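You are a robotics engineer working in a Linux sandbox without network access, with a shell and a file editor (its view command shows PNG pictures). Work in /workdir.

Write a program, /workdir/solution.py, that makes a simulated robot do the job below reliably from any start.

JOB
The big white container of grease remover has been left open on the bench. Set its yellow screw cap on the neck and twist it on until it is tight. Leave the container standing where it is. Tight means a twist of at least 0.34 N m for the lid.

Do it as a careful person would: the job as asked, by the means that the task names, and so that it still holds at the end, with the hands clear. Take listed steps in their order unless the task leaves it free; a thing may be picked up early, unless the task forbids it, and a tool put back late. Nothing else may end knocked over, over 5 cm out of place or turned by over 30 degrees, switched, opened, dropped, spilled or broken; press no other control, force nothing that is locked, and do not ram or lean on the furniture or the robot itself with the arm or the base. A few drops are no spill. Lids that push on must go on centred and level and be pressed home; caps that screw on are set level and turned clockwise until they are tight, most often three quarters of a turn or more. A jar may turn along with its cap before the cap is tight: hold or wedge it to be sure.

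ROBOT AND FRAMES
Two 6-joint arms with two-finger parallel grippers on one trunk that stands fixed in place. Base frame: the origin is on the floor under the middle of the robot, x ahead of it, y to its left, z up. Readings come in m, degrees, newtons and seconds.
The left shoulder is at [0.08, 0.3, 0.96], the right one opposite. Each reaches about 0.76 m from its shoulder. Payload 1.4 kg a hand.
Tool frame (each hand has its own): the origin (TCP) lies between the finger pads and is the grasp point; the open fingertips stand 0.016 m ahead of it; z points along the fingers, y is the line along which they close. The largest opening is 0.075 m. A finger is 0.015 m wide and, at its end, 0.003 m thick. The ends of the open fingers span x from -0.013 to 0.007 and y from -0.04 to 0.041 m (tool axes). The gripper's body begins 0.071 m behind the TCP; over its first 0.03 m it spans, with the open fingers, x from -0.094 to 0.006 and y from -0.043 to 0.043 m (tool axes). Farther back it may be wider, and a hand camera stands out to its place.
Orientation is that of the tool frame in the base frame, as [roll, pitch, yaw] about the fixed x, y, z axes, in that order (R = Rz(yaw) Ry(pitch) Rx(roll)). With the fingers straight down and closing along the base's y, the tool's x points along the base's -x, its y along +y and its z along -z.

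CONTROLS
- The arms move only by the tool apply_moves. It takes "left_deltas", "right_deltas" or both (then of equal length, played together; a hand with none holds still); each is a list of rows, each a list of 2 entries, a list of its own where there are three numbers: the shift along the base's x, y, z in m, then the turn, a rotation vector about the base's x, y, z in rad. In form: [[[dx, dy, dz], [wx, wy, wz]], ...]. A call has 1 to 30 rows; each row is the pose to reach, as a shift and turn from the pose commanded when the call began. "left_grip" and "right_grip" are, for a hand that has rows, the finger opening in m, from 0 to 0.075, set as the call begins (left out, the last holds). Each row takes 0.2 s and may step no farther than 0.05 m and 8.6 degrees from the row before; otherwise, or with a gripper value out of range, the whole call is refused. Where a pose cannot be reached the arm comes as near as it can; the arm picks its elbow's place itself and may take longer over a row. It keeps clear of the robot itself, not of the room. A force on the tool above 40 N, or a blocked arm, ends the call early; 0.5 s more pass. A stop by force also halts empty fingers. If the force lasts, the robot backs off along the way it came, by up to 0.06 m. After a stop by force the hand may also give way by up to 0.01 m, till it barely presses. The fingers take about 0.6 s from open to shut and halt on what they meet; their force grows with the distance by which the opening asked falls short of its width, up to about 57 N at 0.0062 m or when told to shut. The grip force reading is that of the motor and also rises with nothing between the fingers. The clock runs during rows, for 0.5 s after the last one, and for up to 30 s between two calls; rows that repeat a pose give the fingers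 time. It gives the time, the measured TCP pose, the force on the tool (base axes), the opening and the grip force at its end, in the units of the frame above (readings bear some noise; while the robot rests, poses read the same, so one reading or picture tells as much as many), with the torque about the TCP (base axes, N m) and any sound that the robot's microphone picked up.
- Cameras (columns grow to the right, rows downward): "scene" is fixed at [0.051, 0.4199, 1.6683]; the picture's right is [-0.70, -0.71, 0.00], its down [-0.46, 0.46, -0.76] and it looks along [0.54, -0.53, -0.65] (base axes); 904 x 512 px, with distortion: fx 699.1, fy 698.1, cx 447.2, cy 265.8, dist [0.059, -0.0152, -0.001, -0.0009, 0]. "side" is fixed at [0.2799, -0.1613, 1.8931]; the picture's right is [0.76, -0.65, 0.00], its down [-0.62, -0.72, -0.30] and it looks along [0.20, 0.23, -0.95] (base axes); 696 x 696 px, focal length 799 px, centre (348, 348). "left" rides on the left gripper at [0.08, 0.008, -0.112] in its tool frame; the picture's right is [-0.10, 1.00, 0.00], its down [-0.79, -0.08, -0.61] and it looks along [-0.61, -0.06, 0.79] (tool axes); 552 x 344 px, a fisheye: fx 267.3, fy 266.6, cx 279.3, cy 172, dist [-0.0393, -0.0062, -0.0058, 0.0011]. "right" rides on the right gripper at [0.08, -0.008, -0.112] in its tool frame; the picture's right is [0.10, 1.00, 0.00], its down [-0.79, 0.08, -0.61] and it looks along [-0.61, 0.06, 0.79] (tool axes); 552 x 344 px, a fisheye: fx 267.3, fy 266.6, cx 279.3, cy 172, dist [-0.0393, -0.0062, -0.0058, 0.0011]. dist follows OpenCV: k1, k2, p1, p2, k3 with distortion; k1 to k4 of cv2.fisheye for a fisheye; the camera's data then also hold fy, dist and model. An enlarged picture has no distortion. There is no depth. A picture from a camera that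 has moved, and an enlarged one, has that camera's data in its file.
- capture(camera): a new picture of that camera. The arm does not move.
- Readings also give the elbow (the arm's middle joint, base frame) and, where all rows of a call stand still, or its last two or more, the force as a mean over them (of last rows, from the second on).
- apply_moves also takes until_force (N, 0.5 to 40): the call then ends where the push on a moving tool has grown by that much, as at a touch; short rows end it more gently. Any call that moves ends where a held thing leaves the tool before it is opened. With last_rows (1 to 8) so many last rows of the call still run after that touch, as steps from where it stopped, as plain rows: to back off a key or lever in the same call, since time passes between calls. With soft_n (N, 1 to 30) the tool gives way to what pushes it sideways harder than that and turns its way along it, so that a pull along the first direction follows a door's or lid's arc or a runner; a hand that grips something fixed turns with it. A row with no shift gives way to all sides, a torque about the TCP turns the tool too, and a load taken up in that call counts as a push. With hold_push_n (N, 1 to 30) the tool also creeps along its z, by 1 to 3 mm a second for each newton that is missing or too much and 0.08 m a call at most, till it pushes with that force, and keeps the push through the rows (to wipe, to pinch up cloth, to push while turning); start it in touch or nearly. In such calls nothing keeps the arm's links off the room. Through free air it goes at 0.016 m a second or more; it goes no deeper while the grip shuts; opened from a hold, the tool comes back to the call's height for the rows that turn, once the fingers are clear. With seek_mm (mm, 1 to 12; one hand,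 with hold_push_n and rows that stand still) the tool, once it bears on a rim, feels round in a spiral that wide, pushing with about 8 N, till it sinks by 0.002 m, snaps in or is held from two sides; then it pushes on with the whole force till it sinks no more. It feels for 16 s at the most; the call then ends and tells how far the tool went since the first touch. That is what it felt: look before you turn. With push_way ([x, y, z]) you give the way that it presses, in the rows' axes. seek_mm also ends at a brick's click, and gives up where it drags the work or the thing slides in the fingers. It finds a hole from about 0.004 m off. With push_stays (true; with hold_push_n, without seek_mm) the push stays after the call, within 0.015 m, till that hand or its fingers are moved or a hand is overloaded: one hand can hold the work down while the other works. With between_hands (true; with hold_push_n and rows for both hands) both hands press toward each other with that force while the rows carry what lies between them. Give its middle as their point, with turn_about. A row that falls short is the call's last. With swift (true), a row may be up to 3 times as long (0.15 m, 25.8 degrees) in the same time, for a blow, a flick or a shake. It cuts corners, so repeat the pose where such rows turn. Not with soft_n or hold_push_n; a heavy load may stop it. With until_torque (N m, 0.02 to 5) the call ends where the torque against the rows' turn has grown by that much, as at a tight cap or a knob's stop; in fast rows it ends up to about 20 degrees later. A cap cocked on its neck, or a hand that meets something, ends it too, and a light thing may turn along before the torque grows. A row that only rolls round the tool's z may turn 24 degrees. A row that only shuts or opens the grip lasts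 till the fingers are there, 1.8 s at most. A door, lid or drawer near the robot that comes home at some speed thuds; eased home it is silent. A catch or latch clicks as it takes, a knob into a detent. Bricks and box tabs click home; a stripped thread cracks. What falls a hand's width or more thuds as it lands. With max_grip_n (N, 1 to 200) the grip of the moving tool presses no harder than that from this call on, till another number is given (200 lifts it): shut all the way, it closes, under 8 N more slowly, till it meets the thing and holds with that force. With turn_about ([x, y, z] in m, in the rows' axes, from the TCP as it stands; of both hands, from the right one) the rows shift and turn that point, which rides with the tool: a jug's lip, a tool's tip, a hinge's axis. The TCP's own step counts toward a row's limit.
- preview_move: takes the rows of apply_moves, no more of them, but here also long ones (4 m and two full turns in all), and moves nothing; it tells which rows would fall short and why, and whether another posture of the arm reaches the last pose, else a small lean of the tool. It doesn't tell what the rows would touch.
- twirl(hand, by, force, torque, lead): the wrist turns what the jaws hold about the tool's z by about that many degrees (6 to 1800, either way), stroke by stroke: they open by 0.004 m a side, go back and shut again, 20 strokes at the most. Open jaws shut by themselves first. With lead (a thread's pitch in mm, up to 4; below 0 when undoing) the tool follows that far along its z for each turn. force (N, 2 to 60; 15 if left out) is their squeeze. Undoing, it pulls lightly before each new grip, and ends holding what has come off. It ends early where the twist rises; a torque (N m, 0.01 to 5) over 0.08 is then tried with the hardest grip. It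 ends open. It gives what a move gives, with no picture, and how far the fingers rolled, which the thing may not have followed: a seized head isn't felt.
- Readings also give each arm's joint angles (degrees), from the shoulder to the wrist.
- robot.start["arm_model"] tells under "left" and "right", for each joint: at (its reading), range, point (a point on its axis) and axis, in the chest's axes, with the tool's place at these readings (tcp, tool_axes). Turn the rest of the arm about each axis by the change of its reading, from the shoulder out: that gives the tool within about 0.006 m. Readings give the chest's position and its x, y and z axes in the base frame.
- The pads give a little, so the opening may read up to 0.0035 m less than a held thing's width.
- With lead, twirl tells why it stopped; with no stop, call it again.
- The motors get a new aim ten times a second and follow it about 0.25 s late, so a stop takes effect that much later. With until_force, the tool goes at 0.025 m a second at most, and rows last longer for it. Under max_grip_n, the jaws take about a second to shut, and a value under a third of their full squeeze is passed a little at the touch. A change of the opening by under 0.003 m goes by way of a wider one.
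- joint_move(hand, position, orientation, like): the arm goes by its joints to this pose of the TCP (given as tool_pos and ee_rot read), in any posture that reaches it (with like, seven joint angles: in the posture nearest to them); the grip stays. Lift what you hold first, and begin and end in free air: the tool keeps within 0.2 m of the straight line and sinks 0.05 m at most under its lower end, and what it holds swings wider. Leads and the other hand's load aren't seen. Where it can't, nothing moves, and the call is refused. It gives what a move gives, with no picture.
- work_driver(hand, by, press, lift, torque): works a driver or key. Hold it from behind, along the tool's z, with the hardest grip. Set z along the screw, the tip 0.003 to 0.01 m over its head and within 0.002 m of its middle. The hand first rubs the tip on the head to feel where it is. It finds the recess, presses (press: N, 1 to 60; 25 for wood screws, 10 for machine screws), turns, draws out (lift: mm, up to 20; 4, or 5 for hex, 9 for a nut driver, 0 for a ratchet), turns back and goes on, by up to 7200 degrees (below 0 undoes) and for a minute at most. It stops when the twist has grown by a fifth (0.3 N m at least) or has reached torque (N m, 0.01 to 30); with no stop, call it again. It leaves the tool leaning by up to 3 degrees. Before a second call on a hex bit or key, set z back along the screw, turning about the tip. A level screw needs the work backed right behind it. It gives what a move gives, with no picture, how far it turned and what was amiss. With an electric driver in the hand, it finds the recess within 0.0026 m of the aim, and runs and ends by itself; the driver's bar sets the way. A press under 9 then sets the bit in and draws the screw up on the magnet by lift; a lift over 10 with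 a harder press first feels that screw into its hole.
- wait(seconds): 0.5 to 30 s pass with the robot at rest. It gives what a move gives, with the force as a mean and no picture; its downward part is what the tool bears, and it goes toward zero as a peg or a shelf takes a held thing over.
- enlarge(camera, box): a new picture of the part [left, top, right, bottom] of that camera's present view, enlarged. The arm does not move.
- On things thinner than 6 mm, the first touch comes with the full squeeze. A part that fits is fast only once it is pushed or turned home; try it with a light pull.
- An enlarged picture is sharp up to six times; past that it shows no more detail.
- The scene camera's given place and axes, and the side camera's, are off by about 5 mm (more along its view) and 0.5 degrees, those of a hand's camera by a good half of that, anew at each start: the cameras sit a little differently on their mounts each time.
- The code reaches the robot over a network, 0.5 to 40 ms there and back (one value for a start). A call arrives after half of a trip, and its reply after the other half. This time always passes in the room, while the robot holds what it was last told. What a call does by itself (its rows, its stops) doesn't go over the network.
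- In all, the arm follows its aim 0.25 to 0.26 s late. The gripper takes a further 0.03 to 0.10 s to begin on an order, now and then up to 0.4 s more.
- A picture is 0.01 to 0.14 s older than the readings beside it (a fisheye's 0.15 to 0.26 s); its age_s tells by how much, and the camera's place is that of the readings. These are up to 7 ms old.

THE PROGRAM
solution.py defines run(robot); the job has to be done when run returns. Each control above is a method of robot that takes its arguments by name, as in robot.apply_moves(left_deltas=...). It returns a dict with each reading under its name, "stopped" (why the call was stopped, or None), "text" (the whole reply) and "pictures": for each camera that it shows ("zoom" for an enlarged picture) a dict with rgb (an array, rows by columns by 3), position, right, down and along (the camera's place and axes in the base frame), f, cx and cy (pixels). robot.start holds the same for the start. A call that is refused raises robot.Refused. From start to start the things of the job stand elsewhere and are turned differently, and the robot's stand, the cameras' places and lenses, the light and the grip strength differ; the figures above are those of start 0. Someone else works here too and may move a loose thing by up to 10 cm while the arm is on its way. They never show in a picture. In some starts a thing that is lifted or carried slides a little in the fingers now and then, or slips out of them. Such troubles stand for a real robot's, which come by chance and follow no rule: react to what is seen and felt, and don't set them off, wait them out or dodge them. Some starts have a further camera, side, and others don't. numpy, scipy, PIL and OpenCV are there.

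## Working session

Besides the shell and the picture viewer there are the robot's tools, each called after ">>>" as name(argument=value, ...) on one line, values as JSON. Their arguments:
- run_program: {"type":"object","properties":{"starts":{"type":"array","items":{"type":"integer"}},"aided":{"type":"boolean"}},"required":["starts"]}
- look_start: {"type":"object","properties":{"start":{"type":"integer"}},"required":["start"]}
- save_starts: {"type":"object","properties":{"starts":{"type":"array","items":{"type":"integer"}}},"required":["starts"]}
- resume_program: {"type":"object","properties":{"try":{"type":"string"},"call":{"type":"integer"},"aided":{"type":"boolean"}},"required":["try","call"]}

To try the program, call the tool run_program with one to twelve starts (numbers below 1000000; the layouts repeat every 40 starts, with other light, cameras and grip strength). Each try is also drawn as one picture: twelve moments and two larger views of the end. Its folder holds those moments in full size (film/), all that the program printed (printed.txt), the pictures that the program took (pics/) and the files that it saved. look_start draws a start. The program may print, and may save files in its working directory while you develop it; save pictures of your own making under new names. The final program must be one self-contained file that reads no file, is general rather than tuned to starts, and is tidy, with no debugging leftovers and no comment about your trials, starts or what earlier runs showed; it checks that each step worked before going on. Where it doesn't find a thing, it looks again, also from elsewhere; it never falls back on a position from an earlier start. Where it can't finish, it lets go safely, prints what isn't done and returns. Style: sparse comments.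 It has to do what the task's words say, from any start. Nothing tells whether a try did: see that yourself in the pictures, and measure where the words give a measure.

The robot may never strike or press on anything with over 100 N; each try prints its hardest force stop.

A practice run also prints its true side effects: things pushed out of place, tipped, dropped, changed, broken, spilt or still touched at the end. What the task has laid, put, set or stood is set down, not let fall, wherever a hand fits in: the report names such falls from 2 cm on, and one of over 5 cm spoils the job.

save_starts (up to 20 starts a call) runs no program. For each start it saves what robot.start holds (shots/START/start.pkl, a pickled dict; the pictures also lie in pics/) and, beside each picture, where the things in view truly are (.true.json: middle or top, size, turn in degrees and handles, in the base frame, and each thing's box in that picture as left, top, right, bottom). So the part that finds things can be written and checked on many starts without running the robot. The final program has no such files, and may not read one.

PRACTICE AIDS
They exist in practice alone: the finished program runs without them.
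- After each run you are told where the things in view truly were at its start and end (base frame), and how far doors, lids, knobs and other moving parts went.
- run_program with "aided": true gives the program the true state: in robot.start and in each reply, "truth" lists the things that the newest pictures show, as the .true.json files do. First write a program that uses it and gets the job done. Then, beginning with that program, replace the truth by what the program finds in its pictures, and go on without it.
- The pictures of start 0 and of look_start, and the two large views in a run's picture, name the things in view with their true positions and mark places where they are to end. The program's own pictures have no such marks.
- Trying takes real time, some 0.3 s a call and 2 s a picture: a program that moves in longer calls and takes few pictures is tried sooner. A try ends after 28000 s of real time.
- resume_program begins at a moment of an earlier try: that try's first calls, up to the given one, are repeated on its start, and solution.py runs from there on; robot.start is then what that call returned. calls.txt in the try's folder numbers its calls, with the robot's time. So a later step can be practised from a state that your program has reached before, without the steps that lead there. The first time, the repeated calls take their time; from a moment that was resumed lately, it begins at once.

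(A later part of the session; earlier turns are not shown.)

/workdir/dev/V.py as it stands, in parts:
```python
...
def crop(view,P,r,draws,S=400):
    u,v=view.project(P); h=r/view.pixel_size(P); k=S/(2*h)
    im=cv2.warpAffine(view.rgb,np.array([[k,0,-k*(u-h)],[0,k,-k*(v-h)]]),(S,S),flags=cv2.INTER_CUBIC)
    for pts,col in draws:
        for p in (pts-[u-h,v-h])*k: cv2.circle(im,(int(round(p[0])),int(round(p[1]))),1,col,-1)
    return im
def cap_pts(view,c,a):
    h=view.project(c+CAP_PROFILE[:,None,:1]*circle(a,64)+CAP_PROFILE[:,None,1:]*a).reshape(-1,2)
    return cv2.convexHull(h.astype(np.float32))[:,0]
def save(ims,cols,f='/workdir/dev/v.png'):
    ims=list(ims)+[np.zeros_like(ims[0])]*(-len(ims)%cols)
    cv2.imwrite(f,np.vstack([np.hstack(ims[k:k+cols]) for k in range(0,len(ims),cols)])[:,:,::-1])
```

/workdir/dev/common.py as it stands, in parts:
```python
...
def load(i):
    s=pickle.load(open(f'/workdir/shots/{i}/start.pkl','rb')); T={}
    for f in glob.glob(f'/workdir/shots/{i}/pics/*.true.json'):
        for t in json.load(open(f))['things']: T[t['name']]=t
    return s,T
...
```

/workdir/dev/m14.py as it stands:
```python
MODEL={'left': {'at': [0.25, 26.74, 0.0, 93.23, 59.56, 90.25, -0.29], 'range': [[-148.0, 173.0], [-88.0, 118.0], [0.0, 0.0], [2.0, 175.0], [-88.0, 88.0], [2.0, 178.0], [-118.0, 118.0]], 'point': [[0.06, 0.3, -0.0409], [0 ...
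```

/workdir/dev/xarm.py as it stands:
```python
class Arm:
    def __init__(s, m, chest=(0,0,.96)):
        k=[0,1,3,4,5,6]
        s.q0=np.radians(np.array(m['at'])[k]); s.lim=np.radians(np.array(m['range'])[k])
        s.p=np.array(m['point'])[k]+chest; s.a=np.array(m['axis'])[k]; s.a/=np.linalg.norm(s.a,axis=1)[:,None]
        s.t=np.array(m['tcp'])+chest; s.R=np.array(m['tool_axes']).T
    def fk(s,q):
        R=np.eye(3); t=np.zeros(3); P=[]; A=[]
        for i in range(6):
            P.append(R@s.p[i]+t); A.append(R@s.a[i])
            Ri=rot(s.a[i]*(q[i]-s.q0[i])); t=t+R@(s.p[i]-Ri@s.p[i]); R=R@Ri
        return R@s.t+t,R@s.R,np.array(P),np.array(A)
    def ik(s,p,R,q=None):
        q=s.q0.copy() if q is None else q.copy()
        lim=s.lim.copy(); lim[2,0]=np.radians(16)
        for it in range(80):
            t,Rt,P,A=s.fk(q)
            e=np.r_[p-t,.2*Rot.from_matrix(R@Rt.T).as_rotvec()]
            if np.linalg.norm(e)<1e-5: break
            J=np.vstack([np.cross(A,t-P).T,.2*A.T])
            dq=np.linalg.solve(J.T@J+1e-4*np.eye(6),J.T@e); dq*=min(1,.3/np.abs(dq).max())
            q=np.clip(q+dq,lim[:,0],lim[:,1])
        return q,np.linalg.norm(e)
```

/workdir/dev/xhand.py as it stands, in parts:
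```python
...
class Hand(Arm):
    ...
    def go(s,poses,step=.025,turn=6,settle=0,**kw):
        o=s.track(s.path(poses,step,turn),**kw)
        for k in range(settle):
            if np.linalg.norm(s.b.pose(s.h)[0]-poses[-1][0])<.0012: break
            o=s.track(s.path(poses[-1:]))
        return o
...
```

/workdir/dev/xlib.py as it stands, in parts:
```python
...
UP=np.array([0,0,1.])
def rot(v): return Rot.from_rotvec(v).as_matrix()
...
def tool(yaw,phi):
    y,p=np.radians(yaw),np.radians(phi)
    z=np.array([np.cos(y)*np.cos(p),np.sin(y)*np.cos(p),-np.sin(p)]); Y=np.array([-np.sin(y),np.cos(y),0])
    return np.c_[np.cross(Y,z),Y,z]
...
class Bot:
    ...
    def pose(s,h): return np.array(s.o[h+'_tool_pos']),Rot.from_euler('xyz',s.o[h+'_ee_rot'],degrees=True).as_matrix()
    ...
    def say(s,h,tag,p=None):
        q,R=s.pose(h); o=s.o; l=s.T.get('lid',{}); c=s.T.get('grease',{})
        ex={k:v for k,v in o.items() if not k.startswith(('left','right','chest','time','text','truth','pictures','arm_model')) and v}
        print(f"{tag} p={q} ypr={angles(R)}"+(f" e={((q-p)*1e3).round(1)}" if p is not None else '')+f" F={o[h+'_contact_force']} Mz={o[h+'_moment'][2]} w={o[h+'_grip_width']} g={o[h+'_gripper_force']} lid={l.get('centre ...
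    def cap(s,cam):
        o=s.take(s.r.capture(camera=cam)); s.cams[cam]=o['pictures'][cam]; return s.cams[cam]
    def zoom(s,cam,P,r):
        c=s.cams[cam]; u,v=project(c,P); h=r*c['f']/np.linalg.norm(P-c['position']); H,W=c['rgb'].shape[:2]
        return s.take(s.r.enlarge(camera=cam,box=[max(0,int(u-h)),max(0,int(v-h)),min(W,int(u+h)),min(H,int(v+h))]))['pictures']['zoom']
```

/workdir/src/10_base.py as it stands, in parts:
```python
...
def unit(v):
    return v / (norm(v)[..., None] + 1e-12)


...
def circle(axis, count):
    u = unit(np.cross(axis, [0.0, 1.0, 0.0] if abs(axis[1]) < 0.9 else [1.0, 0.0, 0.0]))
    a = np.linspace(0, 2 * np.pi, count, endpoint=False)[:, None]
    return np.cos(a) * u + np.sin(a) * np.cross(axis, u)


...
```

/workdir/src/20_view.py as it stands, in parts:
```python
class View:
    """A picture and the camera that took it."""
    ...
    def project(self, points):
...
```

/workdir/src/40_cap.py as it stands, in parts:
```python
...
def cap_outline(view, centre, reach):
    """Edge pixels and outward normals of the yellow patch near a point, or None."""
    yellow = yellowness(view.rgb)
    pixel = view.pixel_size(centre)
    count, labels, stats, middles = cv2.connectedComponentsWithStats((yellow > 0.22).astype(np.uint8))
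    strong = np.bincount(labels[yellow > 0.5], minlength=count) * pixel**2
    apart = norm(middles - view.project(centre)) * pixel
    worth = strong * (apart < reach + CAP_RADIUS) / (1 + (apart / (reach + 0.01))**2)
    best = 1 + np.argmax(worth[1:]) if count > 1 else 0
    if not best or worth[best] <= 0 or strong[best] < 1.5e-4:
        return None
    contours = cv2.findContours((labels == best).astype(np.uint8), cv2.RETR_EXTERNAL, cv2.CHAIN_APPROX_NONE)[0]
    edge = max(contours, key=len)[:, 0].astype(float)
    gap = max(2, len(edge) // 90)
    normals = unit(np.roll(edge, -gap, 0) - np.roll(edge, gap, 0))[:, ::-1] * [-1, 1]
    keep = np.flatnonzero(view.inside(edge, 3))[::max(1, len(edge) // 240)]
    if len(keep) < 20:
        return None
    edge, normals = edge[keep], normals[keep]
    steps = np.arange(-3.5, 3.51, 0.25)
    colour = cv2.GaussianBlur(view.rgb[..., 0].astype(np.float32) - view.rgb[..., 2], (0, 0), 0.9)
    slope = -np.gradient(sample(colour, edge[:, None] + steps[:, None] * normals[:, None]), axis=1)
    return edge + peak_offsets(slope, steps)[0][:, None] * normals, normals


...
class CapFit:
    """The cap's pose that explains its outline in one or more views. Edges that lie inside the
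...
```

View /workdir/start0/pics/000_scene.png

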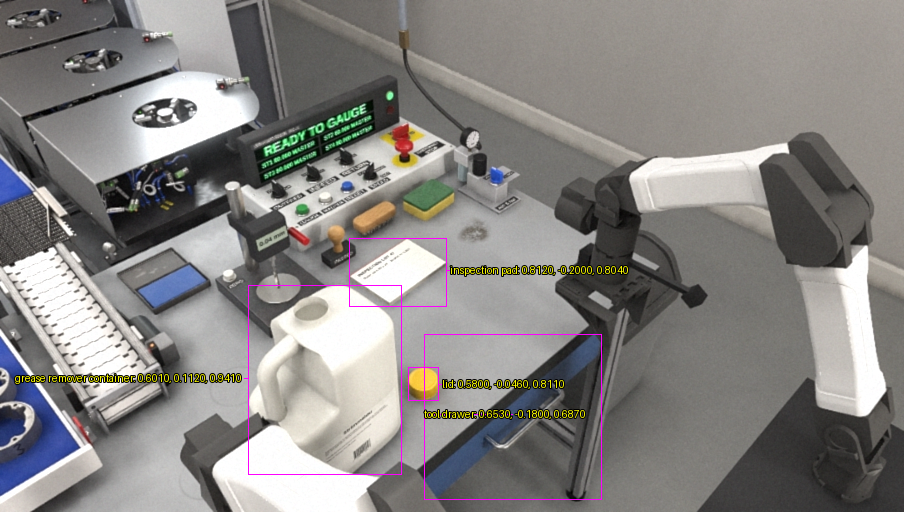

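```bash
cd /workdir; ls runs/010_start14 runs/010_start14/pics runs/008_start14; cat runs/008_start14/printed.txt | cut -c1-250 | head -50; cat dev/V.py dev/common.py dev/t1.py dev/mont.py
```

```text
runs/008_start14:
calls.txt
film
film.png
pics
printed.txt
solution.py

runs/010_start14:
calls.txt
film
film.png
obs.pkl
pics
printed.txt
solution.py

runs/010_start14/pics:
065_side.json
065_side.png
066_left.json
066_left.png
067_scene.json
067_scene.png
068_zoom.json
068_zoom.png
069_zoom.json
069_zoom.png
070_zoom.json
070_zoom.png
074_zoom.json
074_zoom.png
075_zoom.json
075_zoom.png
079_zoom.json
079_zoom.png
080_zoom.json
080_zoom.png
082_zoom.json
082_zoom.png
083_zoom.json
083_zoom.png
085_zoom.json
085_zoom.png
086_zoom.json
086_zoom.png
089_zoom.json
089_zoom.png
090_zoom.json
090_zoom.png
hover p=[0.6153 0.078  1.0929] ypr=[59.9  8.1  0.1] e=[-0.2 -0.1 -1. ] F=[-2.6 -0.5 -1.4] Mz=-0.01 w=0.0469 g=24.6 lid=[0.61 0.084 1.101] y-47.0 t5 jug=[0.611 0.083] y-128.0 t0 
hover p=[0.6166 0.0773 1.0939] ypr=[59.7  8.   0. ] e=[ 0.3  0.3 -1. ] F=[-3.6 -0.8 -1.3] Mz=-0.05 w=0.0469 g=24.9 lid=[0.611 0.084 1.102] y-47.0 t5 jug=[0.611 0.083] y-128.0 t0 
hover p=[0.6166 0.0768 1.0957] ypr=[59.8  7.9 -0.1] e=[0.  0.5 0.8] F=[7.2 4.1 2.3] Mz=-0.01 w=0.0469 g=24.9 lid=[0.612 0.084 1.103] y-47.0 t5 jug=[0.611 0.083] y-128.0 t0 
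down p=[0.6162 0.0759 1.0894] ypr=[59.7  8.1  0.1] e=[-0.4 -0.4 -1.5] F=[12.9 7.8 2.7] Mz=-0.05 w=0.0469 g=25.0 lid=[0.612 0.083 1.096] y-47.0 t5 jug=[0.611 0.083] y-128.0 t0 
down p=[0.6164 0.0768 1.0882] ypr=[60.   7.8 -0.2] e=[-0.2  0.5  1.3] F=[9.9 4.4 2.3] Mz=0.01 w=0.0469 g=24.6 lid=[0.612 0.083 1.096] y-47.0 t5 jug=[0.611 0.083] y-128.0 t0 
down p=[0.6167 0.0761 1.0883] ypr=[59.8  7.4 -0.3] e=[ 0.1 -0.2  5.4] F=[11.4 5.8 2.7] Mz=0.03 w=0.0469 g=24.7 lid=[0.612 0.083 1.096] y-47.0 t5 jug=[0.611 0.083] y-128.0 t0 
down p=[0.618  0.078  1.0872] ypr=[60.1  6.2 -1. ] e=[1.4 1.7 8.3] F=[-3.5 -1.6 1.6] Mz=0.02 w=0.0469 g=24.9 lid=[0.613 0.084 1.096] y-47.0 t7 jug=[0.611 0.083] y-128.0 t0 
down p=[0.6183 0.0779 1.0873] ypr=[60.   6.  -1.2] e=[ 1.7  1.6 12.4] F=[5.2 3.1 4.5] Mz=0.03 w=0.0469 g=25.0 lid=[0.613 0.084 1.097] y-47.0 t7 jug=[0.611 0.083] y-128.0 t0 
down p=[0.6192 0.078  1.0868] ypr=[60.   5.4 -1.6] e=[ 2.6  1.7 15.9] F=[-2.0 -0.7 2.4] Mz=-0.01 w=0.0469 g=25.0 lid=[0.614 0.084 1.097] y-47.0 t7 jug=[0.611 0.083] y-128.0 t0 
down p=[0.6188 0.0788 1.0871] ypr=[60.1  4.8 -2. ] e=[ 2.2  2.5 20.2] F=[4.8 2.9 4.4] Mz=0.02 w=0.0469 g=25.2 lid=[0.614 0.084 1.097] y-47.0 t8 jug=[0.611 0.083] y-128.0 t0 
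down p=[0.6192 0.0785 1.0871] ypr=[60.   4.3 -2.3] e=[ 2.6  2.2 24.2] F=[5.3 3.2 4.5] Mz=0.0 w=0.0469 g=25.1 lid=[0.614 0.084 1.097] y-47.0 t9 jug=[0.611 0.083] y-128.0 t0 
{'name': 'lid', 'centre': [0.614, 0.084, 1.097], 'size': [0.048, 0.048, 0.022], 'yaw': -47.0, 'tilt': 9, 'foot_top_z': [1.081, 1.113]}
turn0 p=[0.6213 0.0769 1.0862] ypr=[34.7  6.2 -0.2] e=[ 2.1 -1.6 11.1] F=[-2.5 -2.2 -1.8] Mz=0.03 w=0.0469 g=25.0 lid=[0.618 0.079 1.095] y-73.0 t5 jug=[0.611 0.083] y-128.0 t0 
turn0 p=[0.6211 0.0753 1.086 ] ypr=[9.5 6.2 0.8] e=[ 1.9 -3.2 10.9] F=[-6.9 -6.9 -1.4] Mz=0.08 w=0.0469 g=25.6 lid=[0.618 0.075 1.095] y-98.0 t3 jug=[0.611 0.083] y-128.0 t0 
open p=[0.622  0.075  1.0865] ypr=[9.7 7.7 0.1] e=[ 0.9 -0.3  0.5] F=[-5.0 -4.0 -1.5] Mz=-0.02 w=0.0677 g=0.1 lid=[0.579 -0.112 0.826] y-138.0 t102 jug=[0.611 0.083] y-128.0 t0 {'heard': 'thud'}
shut p=[0.6196 0.0782 1.0865] ypr=[60.1  8.  -0.1] e=[ 0.4 -0.3 -0.6] F=[-4.9 -1.7 -0.9] Mz=-0.02 w=0.0 g=0.0 lid=[0.579 -0.112 0.826] y-138.0 t102 jug=[0.611 0.083] y-128.0 t0 
turn1 p=[0.6194 0.0785 1.0793] ypr=[35.1  7.4  0.1] e=[0.2 0.  4.2] F=[4.1 2.9 0.2] Mz=0.07 w=0.0 g=0.0 lid=[0.579 -0.112 0.826] y-138.0 t102 jug=[0.611 0.083] y-128.0 t0 
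turn1 p=[0.6191 0.0784 1.0792] ypr=[10.   7.5  0.4] e=[-0.1 -0.1  4.1] F=[-7.7 -7.3 -2.2] Mz=0.04 w=0.0 g=0.1 lid=[0.579 -0.112 0.826] y-138.0 t102 jug=[0.611 0.083] y-128.0 t0 
open p=[0.6228 0.0668 1.0837] ypr=[ 7.   7.5 -0.4] e=[  3.7 -11.6   4.5] F=[-4.6 -5.5 -0.7] Mz=0.2 w=0.0673 g=0.0 lid=[0.579 -0.112 0.826] y-138.0 t102 jug=[0.613 0.086] y-128.0 t1 
shut p=[0.6197 0.0778 1.0873] ypr=[59.8  8.1 -0.2] e=[ 0.5 -0.7  0.2] F=[-3.6 -2.0 -1.3] Mz=0.02 w=0.0 g=0.0 lid=[0.579 -0.112 0.826] y-138.0 t102 jug=[0.611 0.084] y-128.0 t0 
turn2 p=[0.6191 0.0778 1.0794] ypr=[34.9  7.2  0. ] e=[-0.1 -0.7  4.3] F=[9.5 5.6 3.0] Mz=0.08 w=0.0 g=0.0 lid=[0.579 -0.112 0.826] y-138.0 t102 jug=[0.611 0.084] y-128.0 t0 
turn2 p=[0.619  0.0783 1.0793] ypr=[10.1  7.6  0.4] e=[-0.2 -0.2  4.2] F=[-1.1 -0.4 0.4] Mz=0.06 w=0.0 g=0.0 lid=[0.579 -0.112 0.826] y-138.0 t102 jug=[0.611 0.084] y-128.0 t0 
open p=[0.6241 0.0662 1.0836] ypr=[ 7.1  7.3 -0.4] e=[  5.1 -12.1   4.3] F=[-1.8 -5.0 0.4] Mz=0.22 w=0.0677 g=0.1 lid=[0.579 -0.112 0.826] y-138.0 t102 jug=[0.614 0.086] y-128.0 t1 
shut p=[0.6197 0.0793 1.0869] ypr=[59.8  8.  -0. ] e=[ 0.5  0.8 -0.2] F=[-5.8 -2.7 -2.5] Mz=-0.01 w=0.0 g=0.0 lid=[0.579 -0.112 0.826] y-138.0 t102 jug=[0.612 0.084] y-128.0 t0 
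turn3 p=[0.6195 0.0782 1.0794] ypr=[34.8  7.3 -0.1] e=[ 0.3 -0.3  4.3] F=[7.0 4.4 2.7] Mz=0.02 w=0.0 g=0.0 lid=[0.579 -0.112 0.826] y-138.0 t102 jug=[0.612 0.084] y-128.0 t0 
turn3 p=[0.6199 0.0777 1.079 ] ypr=[10.   7.3  0.3] e=[ 0.7 -0.8  3.9] F=[-11.3 -9.6 -4.1] Mz=-0.03 w=0.0 g=0.0 lid=[0.579 -0.112 0.826] y-138.0 t102 jug=[0.612 0.084] y-128.0 t0 
open p=[0.6243 0.0664 1.0825] ypr=[ 7.3  7.6 -0.2] e=[  4.4 -11.3   3.5] F=[-2.8 -5.2 -0.4] Mz=0.15 w=0.068 g=0.0 lid=[0.579 -0.112 0.826] y-138.0 t102 jug=[0.617 0.089] y-126.0 t0 
shut p=[0.6209 0.079  1.0891] ypr=[59.6  7.5 -0.5] e=[1.7 0.5 2. ] F=[-3.0 -1.2 -0.5] Mz=0.01 w=0.0 g=41.6 lid=[0.579 -0.112 0.826] y-138.0 t102 jug=[0.617 0.089] y-126.0 t0 
turn4 p=[0.6192 0.078  1.0795] ypr=[34.9  7.   0.1] e=[ 0.  -0.5  4.4] F=[-1.1 -2.7 -0.8] Mz=0.08 w=0.0 g=41.6 lid=[0.579 -0.112 0.826] y-138.0 t102 jug=[0.617 0.089] y-126.0 t0 
turn4 p=[0.6193 0.0782 1.0797] ypr=[10.   7.1  0.3] e=[ 0.1 -0.3  4.6] F=[-7.1 -6.6 -2.8] Mz=0.02 w=0.0 g=41.4 lid=[0.579 -0.112 0.826] y-138.0 t102 jug=[0.617 0.089] y-126.0 t0 
open p=[0.6235 0.0678 1.0824] ypr=[ 7.3  7.6 -0.1] e=[  4.2 -10.4   2.7] F=[-5.6 -6.8 -1.6] Mz=-0.1 w=0.0677 g=0.1 lid=[0.579 -0.112 0.826] y-138.0 t102 jug=[0.617 0.089] y-126.0 t0 
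shut p=[0.6196 0.0779 1.0876] ypr=[59.9  8.   0.3] e=[ 0.4 -0.6  0.5] F=[-3.5 -2.0 -1.0] Mz=0.04 w=0.0 g=0.0 lid=[0.579 -0.112 0.826] y-138.0 t102 jug=[0.617 0.089] y-126.0 t0 
turn5 p=[0.6195 0.0777 1.0798] ypr=[34.9  7.3  0. ] e=[ 0.3 -0.8  4.7] F=[6.1 4.1 2.4] Mz=0.07 w=0.0 g=0.2 lid=[0.579 -0.112 0.826] y-138.0 t102 jug=[0.617 0.089] y-126.0 t0 
turn5 p=[0.6192 0.0777 1.08  ] ypr=[9.9 7.5 0.5] e=[ 0.  -0.8  4.9] F=[-7.1 -7.0 -1.8] Mz=0.07 w=0.0 g=0.1 lid=[0.579 -0.112 0.826] y-138.0 t102 jug=[0.617 0.089] y-126.0 t0 
open p=[0.6239 0.0677 1.0836] ypr=[ 8.1  7.6 -0.7] e=[  4.7 -10.    3.6] F=[0.0 -1.4 1.6] Mz=0.03 w=0.068 g=0.0 lid=[0.579 -0.112 0.826] y-138.0 t102 jug=[0.617 0.09] y-127.0 t0 
shut p=[0.6188 0.0778 1.0855] ypr=[60.   8.2 -0. ] e=[-0.4 -0.7 -1.6] F=[-4.0 -1.5 -1.1] Mz=-0.04 w=0.001 g=0.0 lid=[0.579 -0.112 0.826] y-138.0 t102 jug=[0.617 0.09] y-127.0 t0 
turn6 p=[0.6191 0.0774 1.0799] ypr=[34.8  7.4 -0.1] e=[-0.1 -1.1  4.8] F=[6.4 3.9 1.2] Mz=0.04 w=0.001 g=0.2 lid=[0.579 -0.112 0.826] y-138.0 t102 jug=[0.617 0.09] y-127.0 t0 
turn6 p=[0.6193 0.0779 1.08  ] ypr=[10.1  7.4  0.5] e=[ 0.1 -0.6  4.9] F=[-5.7 -6.1 -1.2] Mz=0.02 w=0.001 g=0.1 lid=[0.579 -0.112 0.826] y-138.0 t102 jug=[0.617 0.09] y-127.0 t0 
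open p=[0.6232 0.0687 1.0827] ypr=[ 8.1  7.5 -0. ] e=[ 3.9 -9.2  2.7] F=[-1.3 -2.8 0.2] Mz=0.06 w=0.0683 g=0.1 lid=[0.579 -0.112 0.826] y-138.0 t102 jug=[0.616 0.091] y-127.0 t0 
shut p=[0.6189 0.0791 1.0872] ypr=[59.6  7.9 -0. ] e=[-0.3  0.6  0.1] F=[-6.5 -2.8 -1.4] Mz=0.04 w=0.0003 g=0.1 lid=[0.579 -0.112 0.826] y-138.0 t102 jug=[0.616 0.091] y-127.0 t0 
turn7 p=[0.6194 0.0782 1.0802] ypr=[35.   7.3  0.1] e=[ 0.2 -0.3  5.1] F=[10.8 6.0 1.7] Mz=0.09 w=0.0003 g=0.1 lid=[0.579 -0.112 0.826] y-138.0 t102 jug=[0.616 0.091] y-127.0 t0 
turn7 p=[0.619  0.0784 1.08  ] ypr=[9.7 7.6 0.5] e=[-0.2 -0.1  4.9] F=[-8.2 -9.5 -3.8] Mz=0.04 w=0.0003 g=0.0 lid=[0.579 -0.112 0.826] y-138.0 t102 jug=[0.616 0.091] y-127.0 t0 
open p=[0.6231 0.0689 1.0824] ypr=[ 8.   7.9 -0.4] e=[ 4.1 -9.5  2.4] F=[-5.0 -4.8 -1.3] Mz=0.03 w=0.068 g=0.0 lid=[0.579 -0.112 0.826] y-138.0 t102 jug=[0.616 0.091] y-128.0 t0 
shut p=[0.6192 0.0775 1.0858] ypr=[59.9  8.1 -0.1] e=[ 0.  -1.  -1.3] F=[1.1 1.3 0.7] Mz=-0.01 w=0.0 g=41.6 lid=[0.579 -0.112 0.826] y-138.0 t102 jug=[0.616 0.091] y-127.0 t0 
{'name': 'lid', 'centre': [0.579, -0.112, 0.826], 'size': [0.048, 0.048, 0.022], 'yaw': -138.0, 'tilt': 102, 'foot_top_z': [0.799, 0.853]}
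time_s: 140.1
left_tool_pos: [0.3989, 0.2994, 0.8847]
left_ee_rot: [179.7, 0.5, 179.4]
left_contact_force: [-0.1, 1.3, 0.8]
left_mean force: [-0.07, -0.04, -0.01]
import glob, pickle, json, time, sys
for _f in sorted(glob.glob('/workdir/src/*.py')): exec(compile(open(_f).read(),_f,'exec'))
from common import load, loadpic
np.set_printoptions(precision=4,suppress=True,linewidth=200)
def crop(view,P,r,draws,S=400):
    u,v=view.project(P); h=r/view.pixel_size(P); k=S/(2*h)
    im=cv2.warpAffine(view.rgb,np.array([[k,0,-k*(u-h)],[0,k,-k*(v-h)]]),(S,S),flags=cv2.INTER_CUBIC)
    for pts,col in draws:
        for p in (pts-[u-h,v-h])*k: cv2.circle(im,(int(round(p[0])),int(round(p[1]))),1,col,-1)
    return im
def cap_pts(view,c,a):
    h=view.project(c+CAP_PROFILE[:,None,:1]*circle(a,64)+CAP_PROFILE[:,None,1:]*a).reshape(-1,2)
    return cv2.convexHull(h.astype(np.float32))[:,0]
def save(ims,cols,f='/workdir/dev/v.png'):
    ims=list(ims)+[np.zeros_like(ims[0])]*(-len(ims)%cols)
    cv2.imwrite(f,np.vstack([np.hstack(ims[k:k+cols]) for k in range(0,len(ims),cols)])[:,:,::-1])
import pickle, json, glob, numpy as np, cv2
def load(i):
    s=pickle.load(open(f'/workdir/shots/{i}/start.pkl','rb')); T={}
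    for f in glob.glob(f'/workdir/shots/{i}/pics/*.true.json'):
        for t in json.load(open(f))['things']: T[t['name']]=t
    return s,T
def loadpic(f):
    c={k:(np.array(v) if isinstance(v,list) else v) for k,v in json.load(open(f[:-4]+'.json')).items()}
    c['rgb']=cv2.imread(f)[:,:,::-1].copy(); return c
def project(c,P):
    d=np.asarray(P,float)-c['position']; x,y,z=d@c['right'],d@c['down'],d@c['along']
    k=c.get('dist')
    if c.get('model')=='fisheye':
        r=np.hypot(x,y)+1e-12; t=np.arctan2(r,z); s=t*(1+k[0]*t**2+k[1]*t**4+k[2]*t**6+k[3]*t**8)/r; x,y=x*s,y*s
    else:
        x,y=x/z,y/z
        if k is not None:
            r=x*x+y*y; s=1+k[0]*r+k[1]*r*r+k[4]*r**3
            x,y=x*s+2*k[2]*x*y+k[3]*(r+2*x*x),y*s+k[2]*(r+2*y*y)+2*k[3]*x*y
    return np.stack([c['cx']+c['f']*x,c['cy']+c.get('fy',c['f'])*y],-1)
def ortho(c,z,x0,x1,y0,y1,res):
    X,Y=np.meshgrid(np.arange(x1,x0,-res),np.arange(y1,y0,-res),indexing='ij')
    uv=project(c,np.stack([X,Y,np.full_like(X,z)],-1)).astype(np.float32)
    return cv2.remap(c['rgb'],uv[...,0],uv[...,1],cv2.INTER_LINEAR)
from V import *
import V
log=pickle.load(open('../runs/010_start14/obs.pkl','rb')); n=np.array([.611,.083,1.083]); ims=[]
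items=[(View(z),n,k==0) for k,z in enumerate(log[0]['z'])]+[(View(loadpic(f'../runs/003_start0/pics/{f}_zoom.png')),np.array([.601,.112,1.083]),False) for f in ('001','004')]
for wall in (.0085,.0095,.0105):
  V.NECK_WALL=wall
  for v,g,ft in items:
    t=time.time(); c,a,s=fit_neck(v,g,.04,ft); print(wall,(c-g)*1e3,'depth',((norm(c-v.pos)/norm(g-v.pos)-1)*100).round(2),np.degrees(a[:2]),round(s,2),round(time.time()-t,2))
    uv,_,seen,_=neck_outline(v,c,a)
    if wall==.0095: ims.append(crop(v,c,.028,[(uv[seen],(255,0,0))]))
V.NECK_WALL=.0095
for l in log[1:]:
    T=np.array(l['lid']['centre']); out=[]
    for z in l['z']:
        v=View(z); t=time.time(); f=CapFit([v],T); print('  ',(f.centre-T)*1e3,np.degrees(f.axis[:2]),l['lid']['tilt'],np.round(f.shares,2),f.ok,(f.error*[1e3,1e3,1e3,57,57]).round(1),round(time.time()-t,2))
        ims.append(crop(v,f.centre,.032,[(cap_pts(v,f.centre,f.axis),(255,0,0)),(cap_outline(v,T,.02)[0],(0,0,255))]))
save(ims[:10],5)
import sys, cv2, numpy as np, os
# usage: mont.py out cols width files...
out,cols,w=sys.argv[1],int(sys.argv[2]),int(sys.argv[3]); ims=[]
for f in sys.argv[4:]:
    im=cv2.imread(f); h=int(im.shape[0]*w/im.shape[1]); im=cv2.resize(im,(w,h),interpolation=cv2.INTER_AREA)
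    cv2.putText(im,os.path.basename(f)[:-4],(5,16),0,.5,(0,0,255),1); ims.append(im)
rows=[]
for k in range(0,len(ims),cols):
    r=ims[k:k+cols]; H=max(i.shape[0] for i in r)
    r=[np.pad(i,((0,H-i.shape[0]),(0,0),(0,0))) for i in r]+[np.zeros((H,w,3),np.uint8)]*(cols-len(r))
    rows.append(np.hstack(r))
cv2.imwrite(out,np.vstack(rows))
```

```bash
cd /workdir; cat > dev/e6.py <<'EOF'
def run(robot):
    b=Bot(robot); h='right'; H=Hand(b,h,MODEL[h],[0.46853812132145733,0.8155444240048698,0.8774737069650609,0.05098278785150532,0.999671937199903,-0.09389267196811978])
    b.cap('side')
    n=np.array(b.T['grease']['centre']); n[2]=1.083; yaw=34.8
    def ori(y,ph,ro): 
        R=tool(y,ph); return rot(R[:,2]*np.radians(ro))@R
    p=b.pose(h)[0]+.006*UP
    best=[]
    for ph,ro in ((8,0),(11,0),(13,0),(15,0),(13,3),(13,-3)):
        H.go([(p,ori(yaw+25,ph,ro))],settle=1); b.say(h,f'{ph} {ro}',p); best.append((b.T['lid']['foot_top_z'][1]-b.T['lid']['foot_top_z'][0]+.001*b.T['lid']['tilt'],ph,ro))
    _,ph,ro=min(best); R=ori(yaw+25,ph,ro)
    for k in range(3):
        p=b.pose(h)[0]+n+.018*UP-b.T['lid']['centre']
        H.go([(p,R)],settle=1); b.say(h,'hover',p)
    for k in range(8):
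        p=p-.003*UP; H.go([(p,R)]); b.say(h,'down',p)
    b.zoom('side',n,.06); b.cap('left'); b.zoom('left',n,.06)
    print(H.aim.tolist(),ph,ro)
EOF
cat dev/xlib.py dev/xarm.py dev/xhand.py dev/m14.py dev/e6.py > solution.py
```

```text
(no output)
```

>>> resume_program(try="runs/010_start14", call=80, aided=true)

```text
start 14: the program ran to its end; ended at 75 s after 27 calls; force stops 0; side effects: degreaser/cap is still touched; picture: runs/011_start14/film.png
truly, at the start (base frame, m): grease remover container middle [0.611, 0.083, 0.941], turned -128.0 degrees; lid middle [0.54, -0.09, 0.811], turned -90.0 degrees; tool drawer middle [0.653, -0.13, 0.687], slid to 0.0 (shut 0.0, open 0.36)
truly, at the end (base frame, m): grease remover container middle [0.611, 0.083, 0.941], turned -128.0 degrees; lid middle [0.615, 0.085, 1.097], turned -47.0 degrees; height gauge lever middle [0.898, 0.007, 0.938], turned to -0.0 degrees (shut 0.0, open 60.0); gauge platen middle [0.9, 0.05, 0.838], slid to -0.0 (shut 0.0, open 0.055); height gauge middle [0.92, 0.05, 0.905], turned -90.0 degrees; inspection pad middle [0.812, -0.15, 0.804], turned -87.0 degrees; rubber stamp middle [0.92, -0.095, 0.839], turned -90.0 degrees
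truly, parts that move: tool drawer slides from 0 (shut) to 360 (open) mm: 0 at the start, 0 to 0 on the way, 0 at the end; height gauge lever turns from 0 (shut) to 60 (open) degrees: -0 at the start, -0 to -0 on the way, -0 at the end; gauge platen slides from 0 (shut) to 55 (open) mm: -0 at the start, -0 to -0 on the way, -0 at the end
.3] Mz=0.01 w=0.0469 g=24.6 lid=[0.612 0.082 1.116] y-47.0 t8 jug=[0.611 0.083] y-128.0 t0 
13 3 p=[0.6149 0.0786 1.0978] ypr=[59.  13.3  3. ] e=[ 0.  -0.1 -3. ] F=[-6.7 -3.2 -3.3] Mz=-0.04 w=0.0469 g=25.5 lid=[0.611 0.085 1.105] y-48.0 t5 jug=[0.611 0.083] y-128.0 t0 
13 -3 p=[0.6157 0.0779 1.0985] ypr=[60.4 13.3 -2.6] e=[ 0.8 -0.8 -2.3] F=[-6.5 -2.8 -4.1] Mz=-0.08 w=0.0469 g=25.0 lid=[0.613 0.083 1.105] y-47.0 t9 jug=[0.611 0.083] y-128.0 t0 
hover p=[0.6146 0.0769 1.0877] ypr=[59.7 11.5  0.4] e=[ 0.9 -1.  -6.8] F=[-8.8 -4.0 -4.0] Mz=-0.03 w=0.0469 g=25.2 lid=[0.61 0.084 1.095] y-47.0 t6 jug=[0.611 0.083] y-128.0 t0 
hover p=[0.6155 0.076  1.0935] ypr=[60.  11.2  0.2] e=[-0.1  0.1 -0.2] F=[1.7 0.5 1.4] Mz=0.04 w=0.0469 g=24.4 lid=[0.611 0.082 1.101] y-47.0 t6 jug=[0.611 0.083] y-128.0 t0 
hover p=[0.6157 0.0772 1.0941] ypr=[59.7 10.7 -0.1] e=[0.2 0.2 0.6] F=[0.4 0.2 2.0] Mz=0.01 w=0.0469 g=24.2 lid=[0.613 0.082 1.102] y-47.0 t6 jug=[0.611 0.083] y-128.0 t0 
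down p=[0.6151 0.0783 1.0879] ypr=[60.  10.9  0. ] e=[-0.4  1.3 -2.6] F=[-10.3 -6.3 -5.1] Mz=0.04 w=0.0469 g=24.9 lid=[0.612 0.083 1.096] y-47.0 t6 jug=[0.611 0.083] y-128.0 t0 
down p=[0.6165 0.0766 1.0886] ypr=[59.8 10.7 -0.2] e=[ 1.  -0.4  1.1] F=[2.3 1.8 -0.7] Mz=0.03 w=0.0469 g=25.3 lid=[0.613 0.083 1.096] y-47.0 t6 jug=[0.611 0.083] y-128.0 t0 
down p=[0.6158 0.0777 1.0886] ypr=[59.9 10.3 -0.2] e=[0.3 0.7 4.1] F=[7.9 3.8 2.0] Mz=-0.01 w=0.0469 g=24.9 lid=[0.613 0.083 1.096] y-47.0 t6 jug=[0.611 0.083] y-128.0 t0 
down p=[0.6158 0.0777 1.0887] ypr=[60.  10.  -0.7] e=[0.3 0.7 7.2] F=[8.3 3.8 2.6] Mz=-0.01 w=0.0469 g=24.8 lid=[0.613 0.083 1.096] y-47.0 t6 jug=[0.611 0.083] y-128.0 t0 
down p=[0.6183 0.0785 1.0871] ypr=[59.9  8.9 -1. ] e=[2.8 1.5 8.6] F=[-6.9 -4.0 -1.2] Mz=-0.05 w=0.0469 g=25.2 lid=[0.614 0.084 1.096] y-47.0 t6 jug=[0.611 0.083] y-128.0 t0 
down p=[0.618  0.0785 1.0881] ypr=[59.9  8.8 -1. ] e=[ 2.5  1.5 12.6] F=[10.6 5.9 3.8] Mz=-0.01 w=0.0469 g=25.3 lid=[0.614 0.084 1.096] y-47.0 t6 jug=[0.611 0.083] y-128.0 t0 
down p=[0.6175 0.079  1.0878] ypr=[60.   8.6 -1.2] e=[ 2.   2.  15.3] F=[8.8 4.1 4.5] Mz=-0.03 w=0.0469 g=24.4 lid=[0.614 0.084 1.096] y-47.0 t6 jug=[0.611 0.083] y-128.0 t0 
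down p=[0.6183 0.0801 1.087 ] ypr=[60.1  7.9 -1.6] e=[ 2.8  3.1 17.5] F=[-1.6 -0.6 2.0] Mz=0.01 w=0.0469 g=24.2 lid=[0.615 0.085 1.097] y-47.0 t7 jug=[0.611 0.083] y-128.0 t0 
[0.4733041970707777, 0.822251232691928, 0.9204354309593745, 0.07192806206863178, 1.014298546668949, -0.12680671652380548] 11 0
```

```bash
cd /workdir; cat runs/011_start14/printed.txt | cut -c1-220 | head -8; ls runs/011_start14/pics; python dev/mont.py dev/v.png 2 600 $(ls runs/011_start14/pics/*zoom.png)
```

```text
8 0 p=[0.6152 0.079  1.0999] ypr=[59.7  7.8 -0. ] e=[ 0.3  0.3 -0.9] F=[-8.7 -4.1 -3.5] Mz=-0.01 w=0.0469 g=24.7 lid=[0.61 0.085 1.108] y-47.0 t5 jug=[0.611 0.083] y-128.0 t0 
11 0 p=[0.6147 0.0794 1.1004] ypr=[59.9 11.   0.3] e=[-0.2  0.7 -0.4] F=[-11.6 -6.8 -4.5] Mz=0.03 w=0.0469 g=24.9 lid=[0.611 0.084 1.109] y-47.0 t5 jug=[0.611 0.083] y-128.0 t0 
13 0 p=[0.6159 0.0789 1.1007] ypr=[59.9 13.  -0. ] e=[ 1.   0.2 -0.1] F=[6.9 2.6 3.2] Mz=0.05 w=0.0469 g=24.3 lid=[0.614 0.083 1.108] y-47.0 t7 jug=[0.611 0.083] y-128.0 t0 
15 0 p=[0.6143 0.0776 1.1078] ypr=[59.8 14.6 -0.2] e=[-0.6 -1.1  7. ] F=[-1.3 -1.4 -0.3] Mz=0.01 w=0.0469 g=24.6 lid=[0.612 0.082 1.116] y-47.0 t8 jug=[0.611 0.083] y-128.0 t0 
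13 3 p=[0.6149 0.0786 1.0978] ypr=[59.  13.3  3. ] e=[ 0.  -0.1 -3. ] F=[-6.7 -3.2 -3.3] Mz=-0.04 w=0.0469 g=25.5 lid=[0.611 0.085 1.105] y-48.0 t5 jug=[0.611 0.083] y-128.0 t0 
13 -3 p=[0.6157 0.0779 1.0985] ypr=[60.4 13.3 -2.6] e=[ 0.8 -0.8 -2.3] F=[-6.5 -2.8 -4.1] Mz=-0.08 w=0.0469 g=25.0 lid=[0.613 0.083 1.105] y-47.0 t9 jug=[0.611 0.083] y-128.0 t0 
hover p=[0.6146 0.0769 1.0877] ypr=[59.7 11.5  0.4] e=[ 0.9 -1.  -6.8] F=[-8.8 -4.0 -4.0] Mz=-0.03 w=0.0469 g=25.2 lid=[0.61 0.084 1.095] y-47.0 t6 jug=[0.611 0.083] y-128.0 t0 
hover p=[0.6155 0.076  1.0935] ypr=[60.  11.2  0.2] e=[-0.1  0.1 -0.2] F=[1.7 0.5 1.4] Mz=0.04 w=0.0469 g=24.4 lid=[0.611 0.082 1.101] y-47.0 t6 jug=[0.611 0.083] y-128.0 t0 
093_side.json
093_side.png
120_zoom.json
120_zoom.png
121_left.json
121_left.png
122_zoom.json
122_zoom.png
```

View /workdir/dev/v.png

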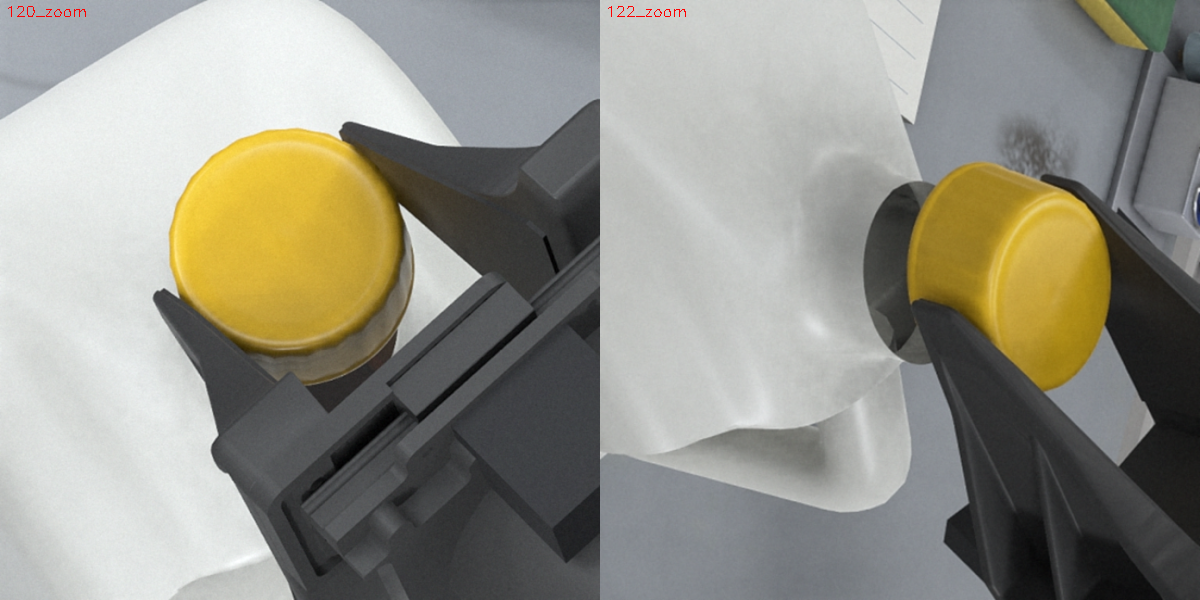

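```bash
cd /workdir/dev; cat > t2.py <<'EOF'
from V import *
log=pickle.load(open('../runs/010_start14/obs.pkl','rb')); n=np.array([.611,.083,1.083]); ims=[]
for l in log:
    for z in l['z'][:2]:
        v=View(z); T=np.array(l['lid']['centre'])
        ims.append(crop(v,n+.012*UP,.045,[(v.project(n+NECK_RADIUS*circle(UP,60)),(0,255,0)),(cap_pts(v,T,UP),(255,0,0))],S=450))
        print(v.pos, np.degrees(np.arcsin(unit(v.pos-n)[2])), T)
save(ims[:6],3)
EOF
python t2.py; cat ../shots/14/pics/*side.true.json | head -c 1500
```

```text
[0.5195 0.3861 1.3207] 36.897977715299646 [0.518 0.025 1.154]
[ 0.1683 -0.0836  2.2382] 67.73276877466228 [0.518 0.025 1.154]
[0.5194 0.3862 1.321 ] 36.92185105751866 [0.61  0.085 1.104]
[ 0.1683 -0.0836  2.2382] 67.73276877466228 [0.61  0.085 1.104]
[0.5193 0.3863 1.3212] 36.9341379518431 [0.611 0.082 1.102]
[ 0.1683 -0.0836  2.2382] 67.73276877466228 [0.611 0.082 1.102]
[0.519  0.3861 1.3217] 37.00093791164642 [0.611 0.081 1.103]
[ 0.1683 -0.0836  2.2382] 67.73276877466228 [0.611 0.081 1.103]
[0.519  0.3861 1.3218] 37.012472976272555 [0.611 0.084 1.104]
[ 0.1683 -0.0836  2.2382] 67.73276877466228 [0.611 0.084 1.104]
[0.5189 0.3862 1.3219] 37.013159917906115 [0.61  0.085 1.103]
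[ 0.1683 -0.0836  2.2382] 67.73276877466228 [0.61  0.085 1.103]
{"time_s": 0.0, "things": [{"name": "grease remover container", "centre": [0.611, 0.083, 0.941], "size": [0.185, 0.128, 0.283], "yaw": -128.0, "tilt": 0, "foot_top_z": [0.8, 1.083], "handles": [[0.564, 0.022, 0.982]], "box": [269, 202, 398, 376]}, {"name": "lid", "centre": [0.54, -0.09, 0.811], "size": [0.048, 0.048, 0.022], "yaw": -90.0, "tilt": 0, "foot_top_z": [0.8, 0.822], "box": [411, 374, 443, 407]}, {"name": "tool drawer", "centre": [0.653, -0.13, 0.687], "handles": [[0.457, -0.13, 0.705]], "moves": "slides", "axis": [-1.0, 0.0, 0.0], "now": 0.0, "shut_open": [0.0, 0.36], "box": [299, 396, 512, 478]}]}
```

View /workdir/dev/v.png

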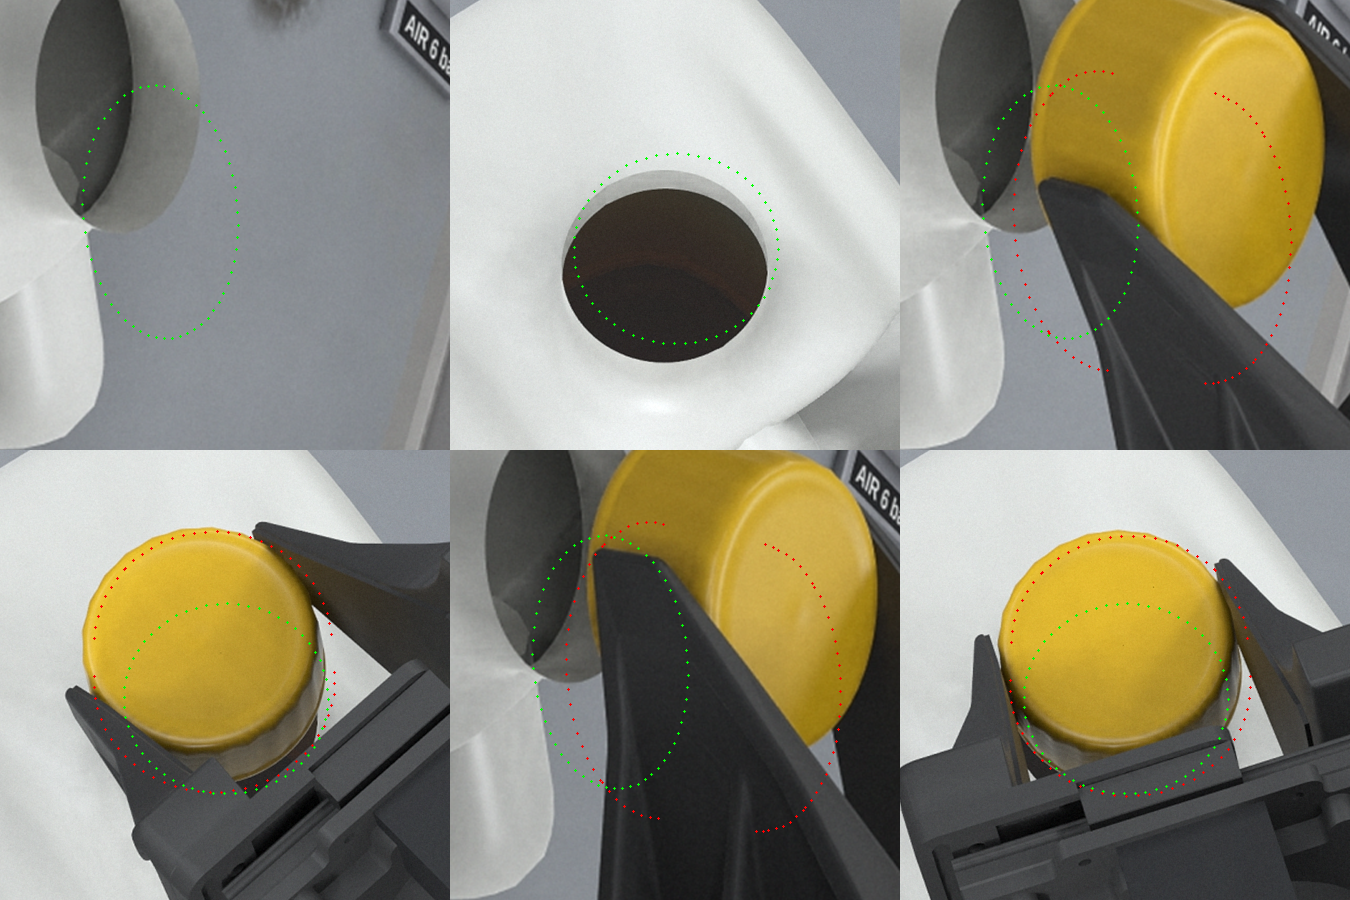

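```bash
cd /workdir/dev; python - <<'EOF'
import re
s=open('../src/40_cap.py').read()
s=s.replace('''    contours = cv2.findContours((labels == best).astype(np.uint8), cv2.RETR_EXTERNAL, cv2.CHAIN_APPROX_NONE)[0]
''','''    colour = cv2.GaussianBlur(view.rgb[..., 0].astype(np.float32) - view.rgb[..., 2], (0, 0), 0.9)
    patch = (labels == best) & (colour > 0.35 * np.median(colour[(labels == best) & (yellow > 0.5)]))
    contours = cv2.findContours(patch.astype(np.uint8), cv2.RETR_EXTERNAL, cv2.CHAIN_APPROX_NONE)[0]
''')
s=s.replace('''    colour = cv2.GaussianBlur(view.rgb[..., 0].astype(np.float32) - view.rgb[..., 2], (0, 0), 0.9)
    slope =''','''    slope =''')
open('../src/40_cap.py','w').write(s)
EOF
cat > t2.py <<'EOF'
from V import *
import V
log=pickle.load(open('../runs/010_start14/obs.pkl','rb')); n=np.array([.611,.083,1.083]); ims=[]
z=log[0]['z'][0]; print({k:v for k,v in z.items() if k!='rgb'}, z['rgb'].shape)
z=log[0]['z'][1]; print({k:v for k,v in z.items() if k!='rgb'}, z['rgb'].shape)
for l in log[1:]:
    T=np.array(l['lid']['centre']); out=[]
    for z in l['z']:
        v=View(z); t=time.time(); f=CapFit([v],T); print('  ',(f.centre-T)*1e3,np.degrees(f.axis[:2]),l['lid']['tilt'],np.round(f.shares,2),f.ok,(f.error*[1e3,1e3,1e3,57,57]).round(1),round(time.time()-t,2))
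        ims.append(crop(v,f.centre,.036,[(cap_pts(v,f.centre,f.axis),(255,0,0)),(cap_outline(v,T,.02)[0],(0,0,255))]))
save(ims[:6],3)
EOF
python t2.py
```

```text
{'position': array([0.5195, 0.3861, 1.3207]), 'right': array([ 0.2195, -0.19  ,  0.9569]), 'down': array([-0.9749, -0.0059,  0.2225]), 'along': array([-0.0367, -0.9817, -0.1866]), 'f': 1481.2, 'cx': 930.4, 'cy': 924.2, 'age_s': 0.177} (552, 552, 3)
{'position': array([ 0.1683, -0.0836,  2.2382]), 'right': array([ 0.3207, -0.9472,  0.    ]), 'down': array([-0.9084, -0.3076, -0.2831]), 'along': array([ 0.2682,  0.0908, -0.9591]), 'f': 8642.4, 'cx': 461.0, 'cy': 1256.4, 'age_s': 0.088} (696, 696, 3)
   [11.6744  8.881   7.8477] [-8.5817 -0.5628] 5 [0.83] True [0.8 2.  1.4 0.8 1. ] 0.1
   [  5.9699   4.885  -14.4742] [-1.8801 -0.1449] 5 [0.54] True [ 6.   2.3 14.5  6.8  4.2] 0.09
   [12.0321  9.6675  8.9559] [-7.102   0.3527] 4 [0.75] True [1.3 3.1 2.2 1.  1.5] 0.09
   [  5.5357   4.3522 -12.3924] [-2.1809  3.0279] 4 [0.54] True [ 7.3  2.8 17.6  6.1  4.9] 0.08
   [12.3662  7.3513  6.865 ] [-5.6162  0.6451] 3 [0.58] True [1.8 4.1 3.  0.9 1.8] 0.09
   [  5.7238   4.2425 -13.7271] [-0.9908  1.2879] 3 [0.58] True [ 5.6  2.2 13.6  6.6  4.4] 0.08
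   [11.1534  9.8486  9.3081] [-7.1381 -0.1203] 4 [0.75] True [1.4 3.3 2.4 1.  1.5] 0.08
   [  6.3349   5.0888 -15.7179] [-1.7383  2.0691] 4 [0.58] True [ 5.7  2.3 13.9  6.6  4.8] 0.09
   [11.6091  8.8627  8.8825] [-8.618  -0.4256] 5 [0.83] True [0.8 2.  1.4 0.8 1. ] 0.09
   [  5.4564   4.9065 -14.4546] [-2.513   2.1618] 5 [0.58] True [ 5.3  2.2 13.   6.5  3.4] 0.09
```

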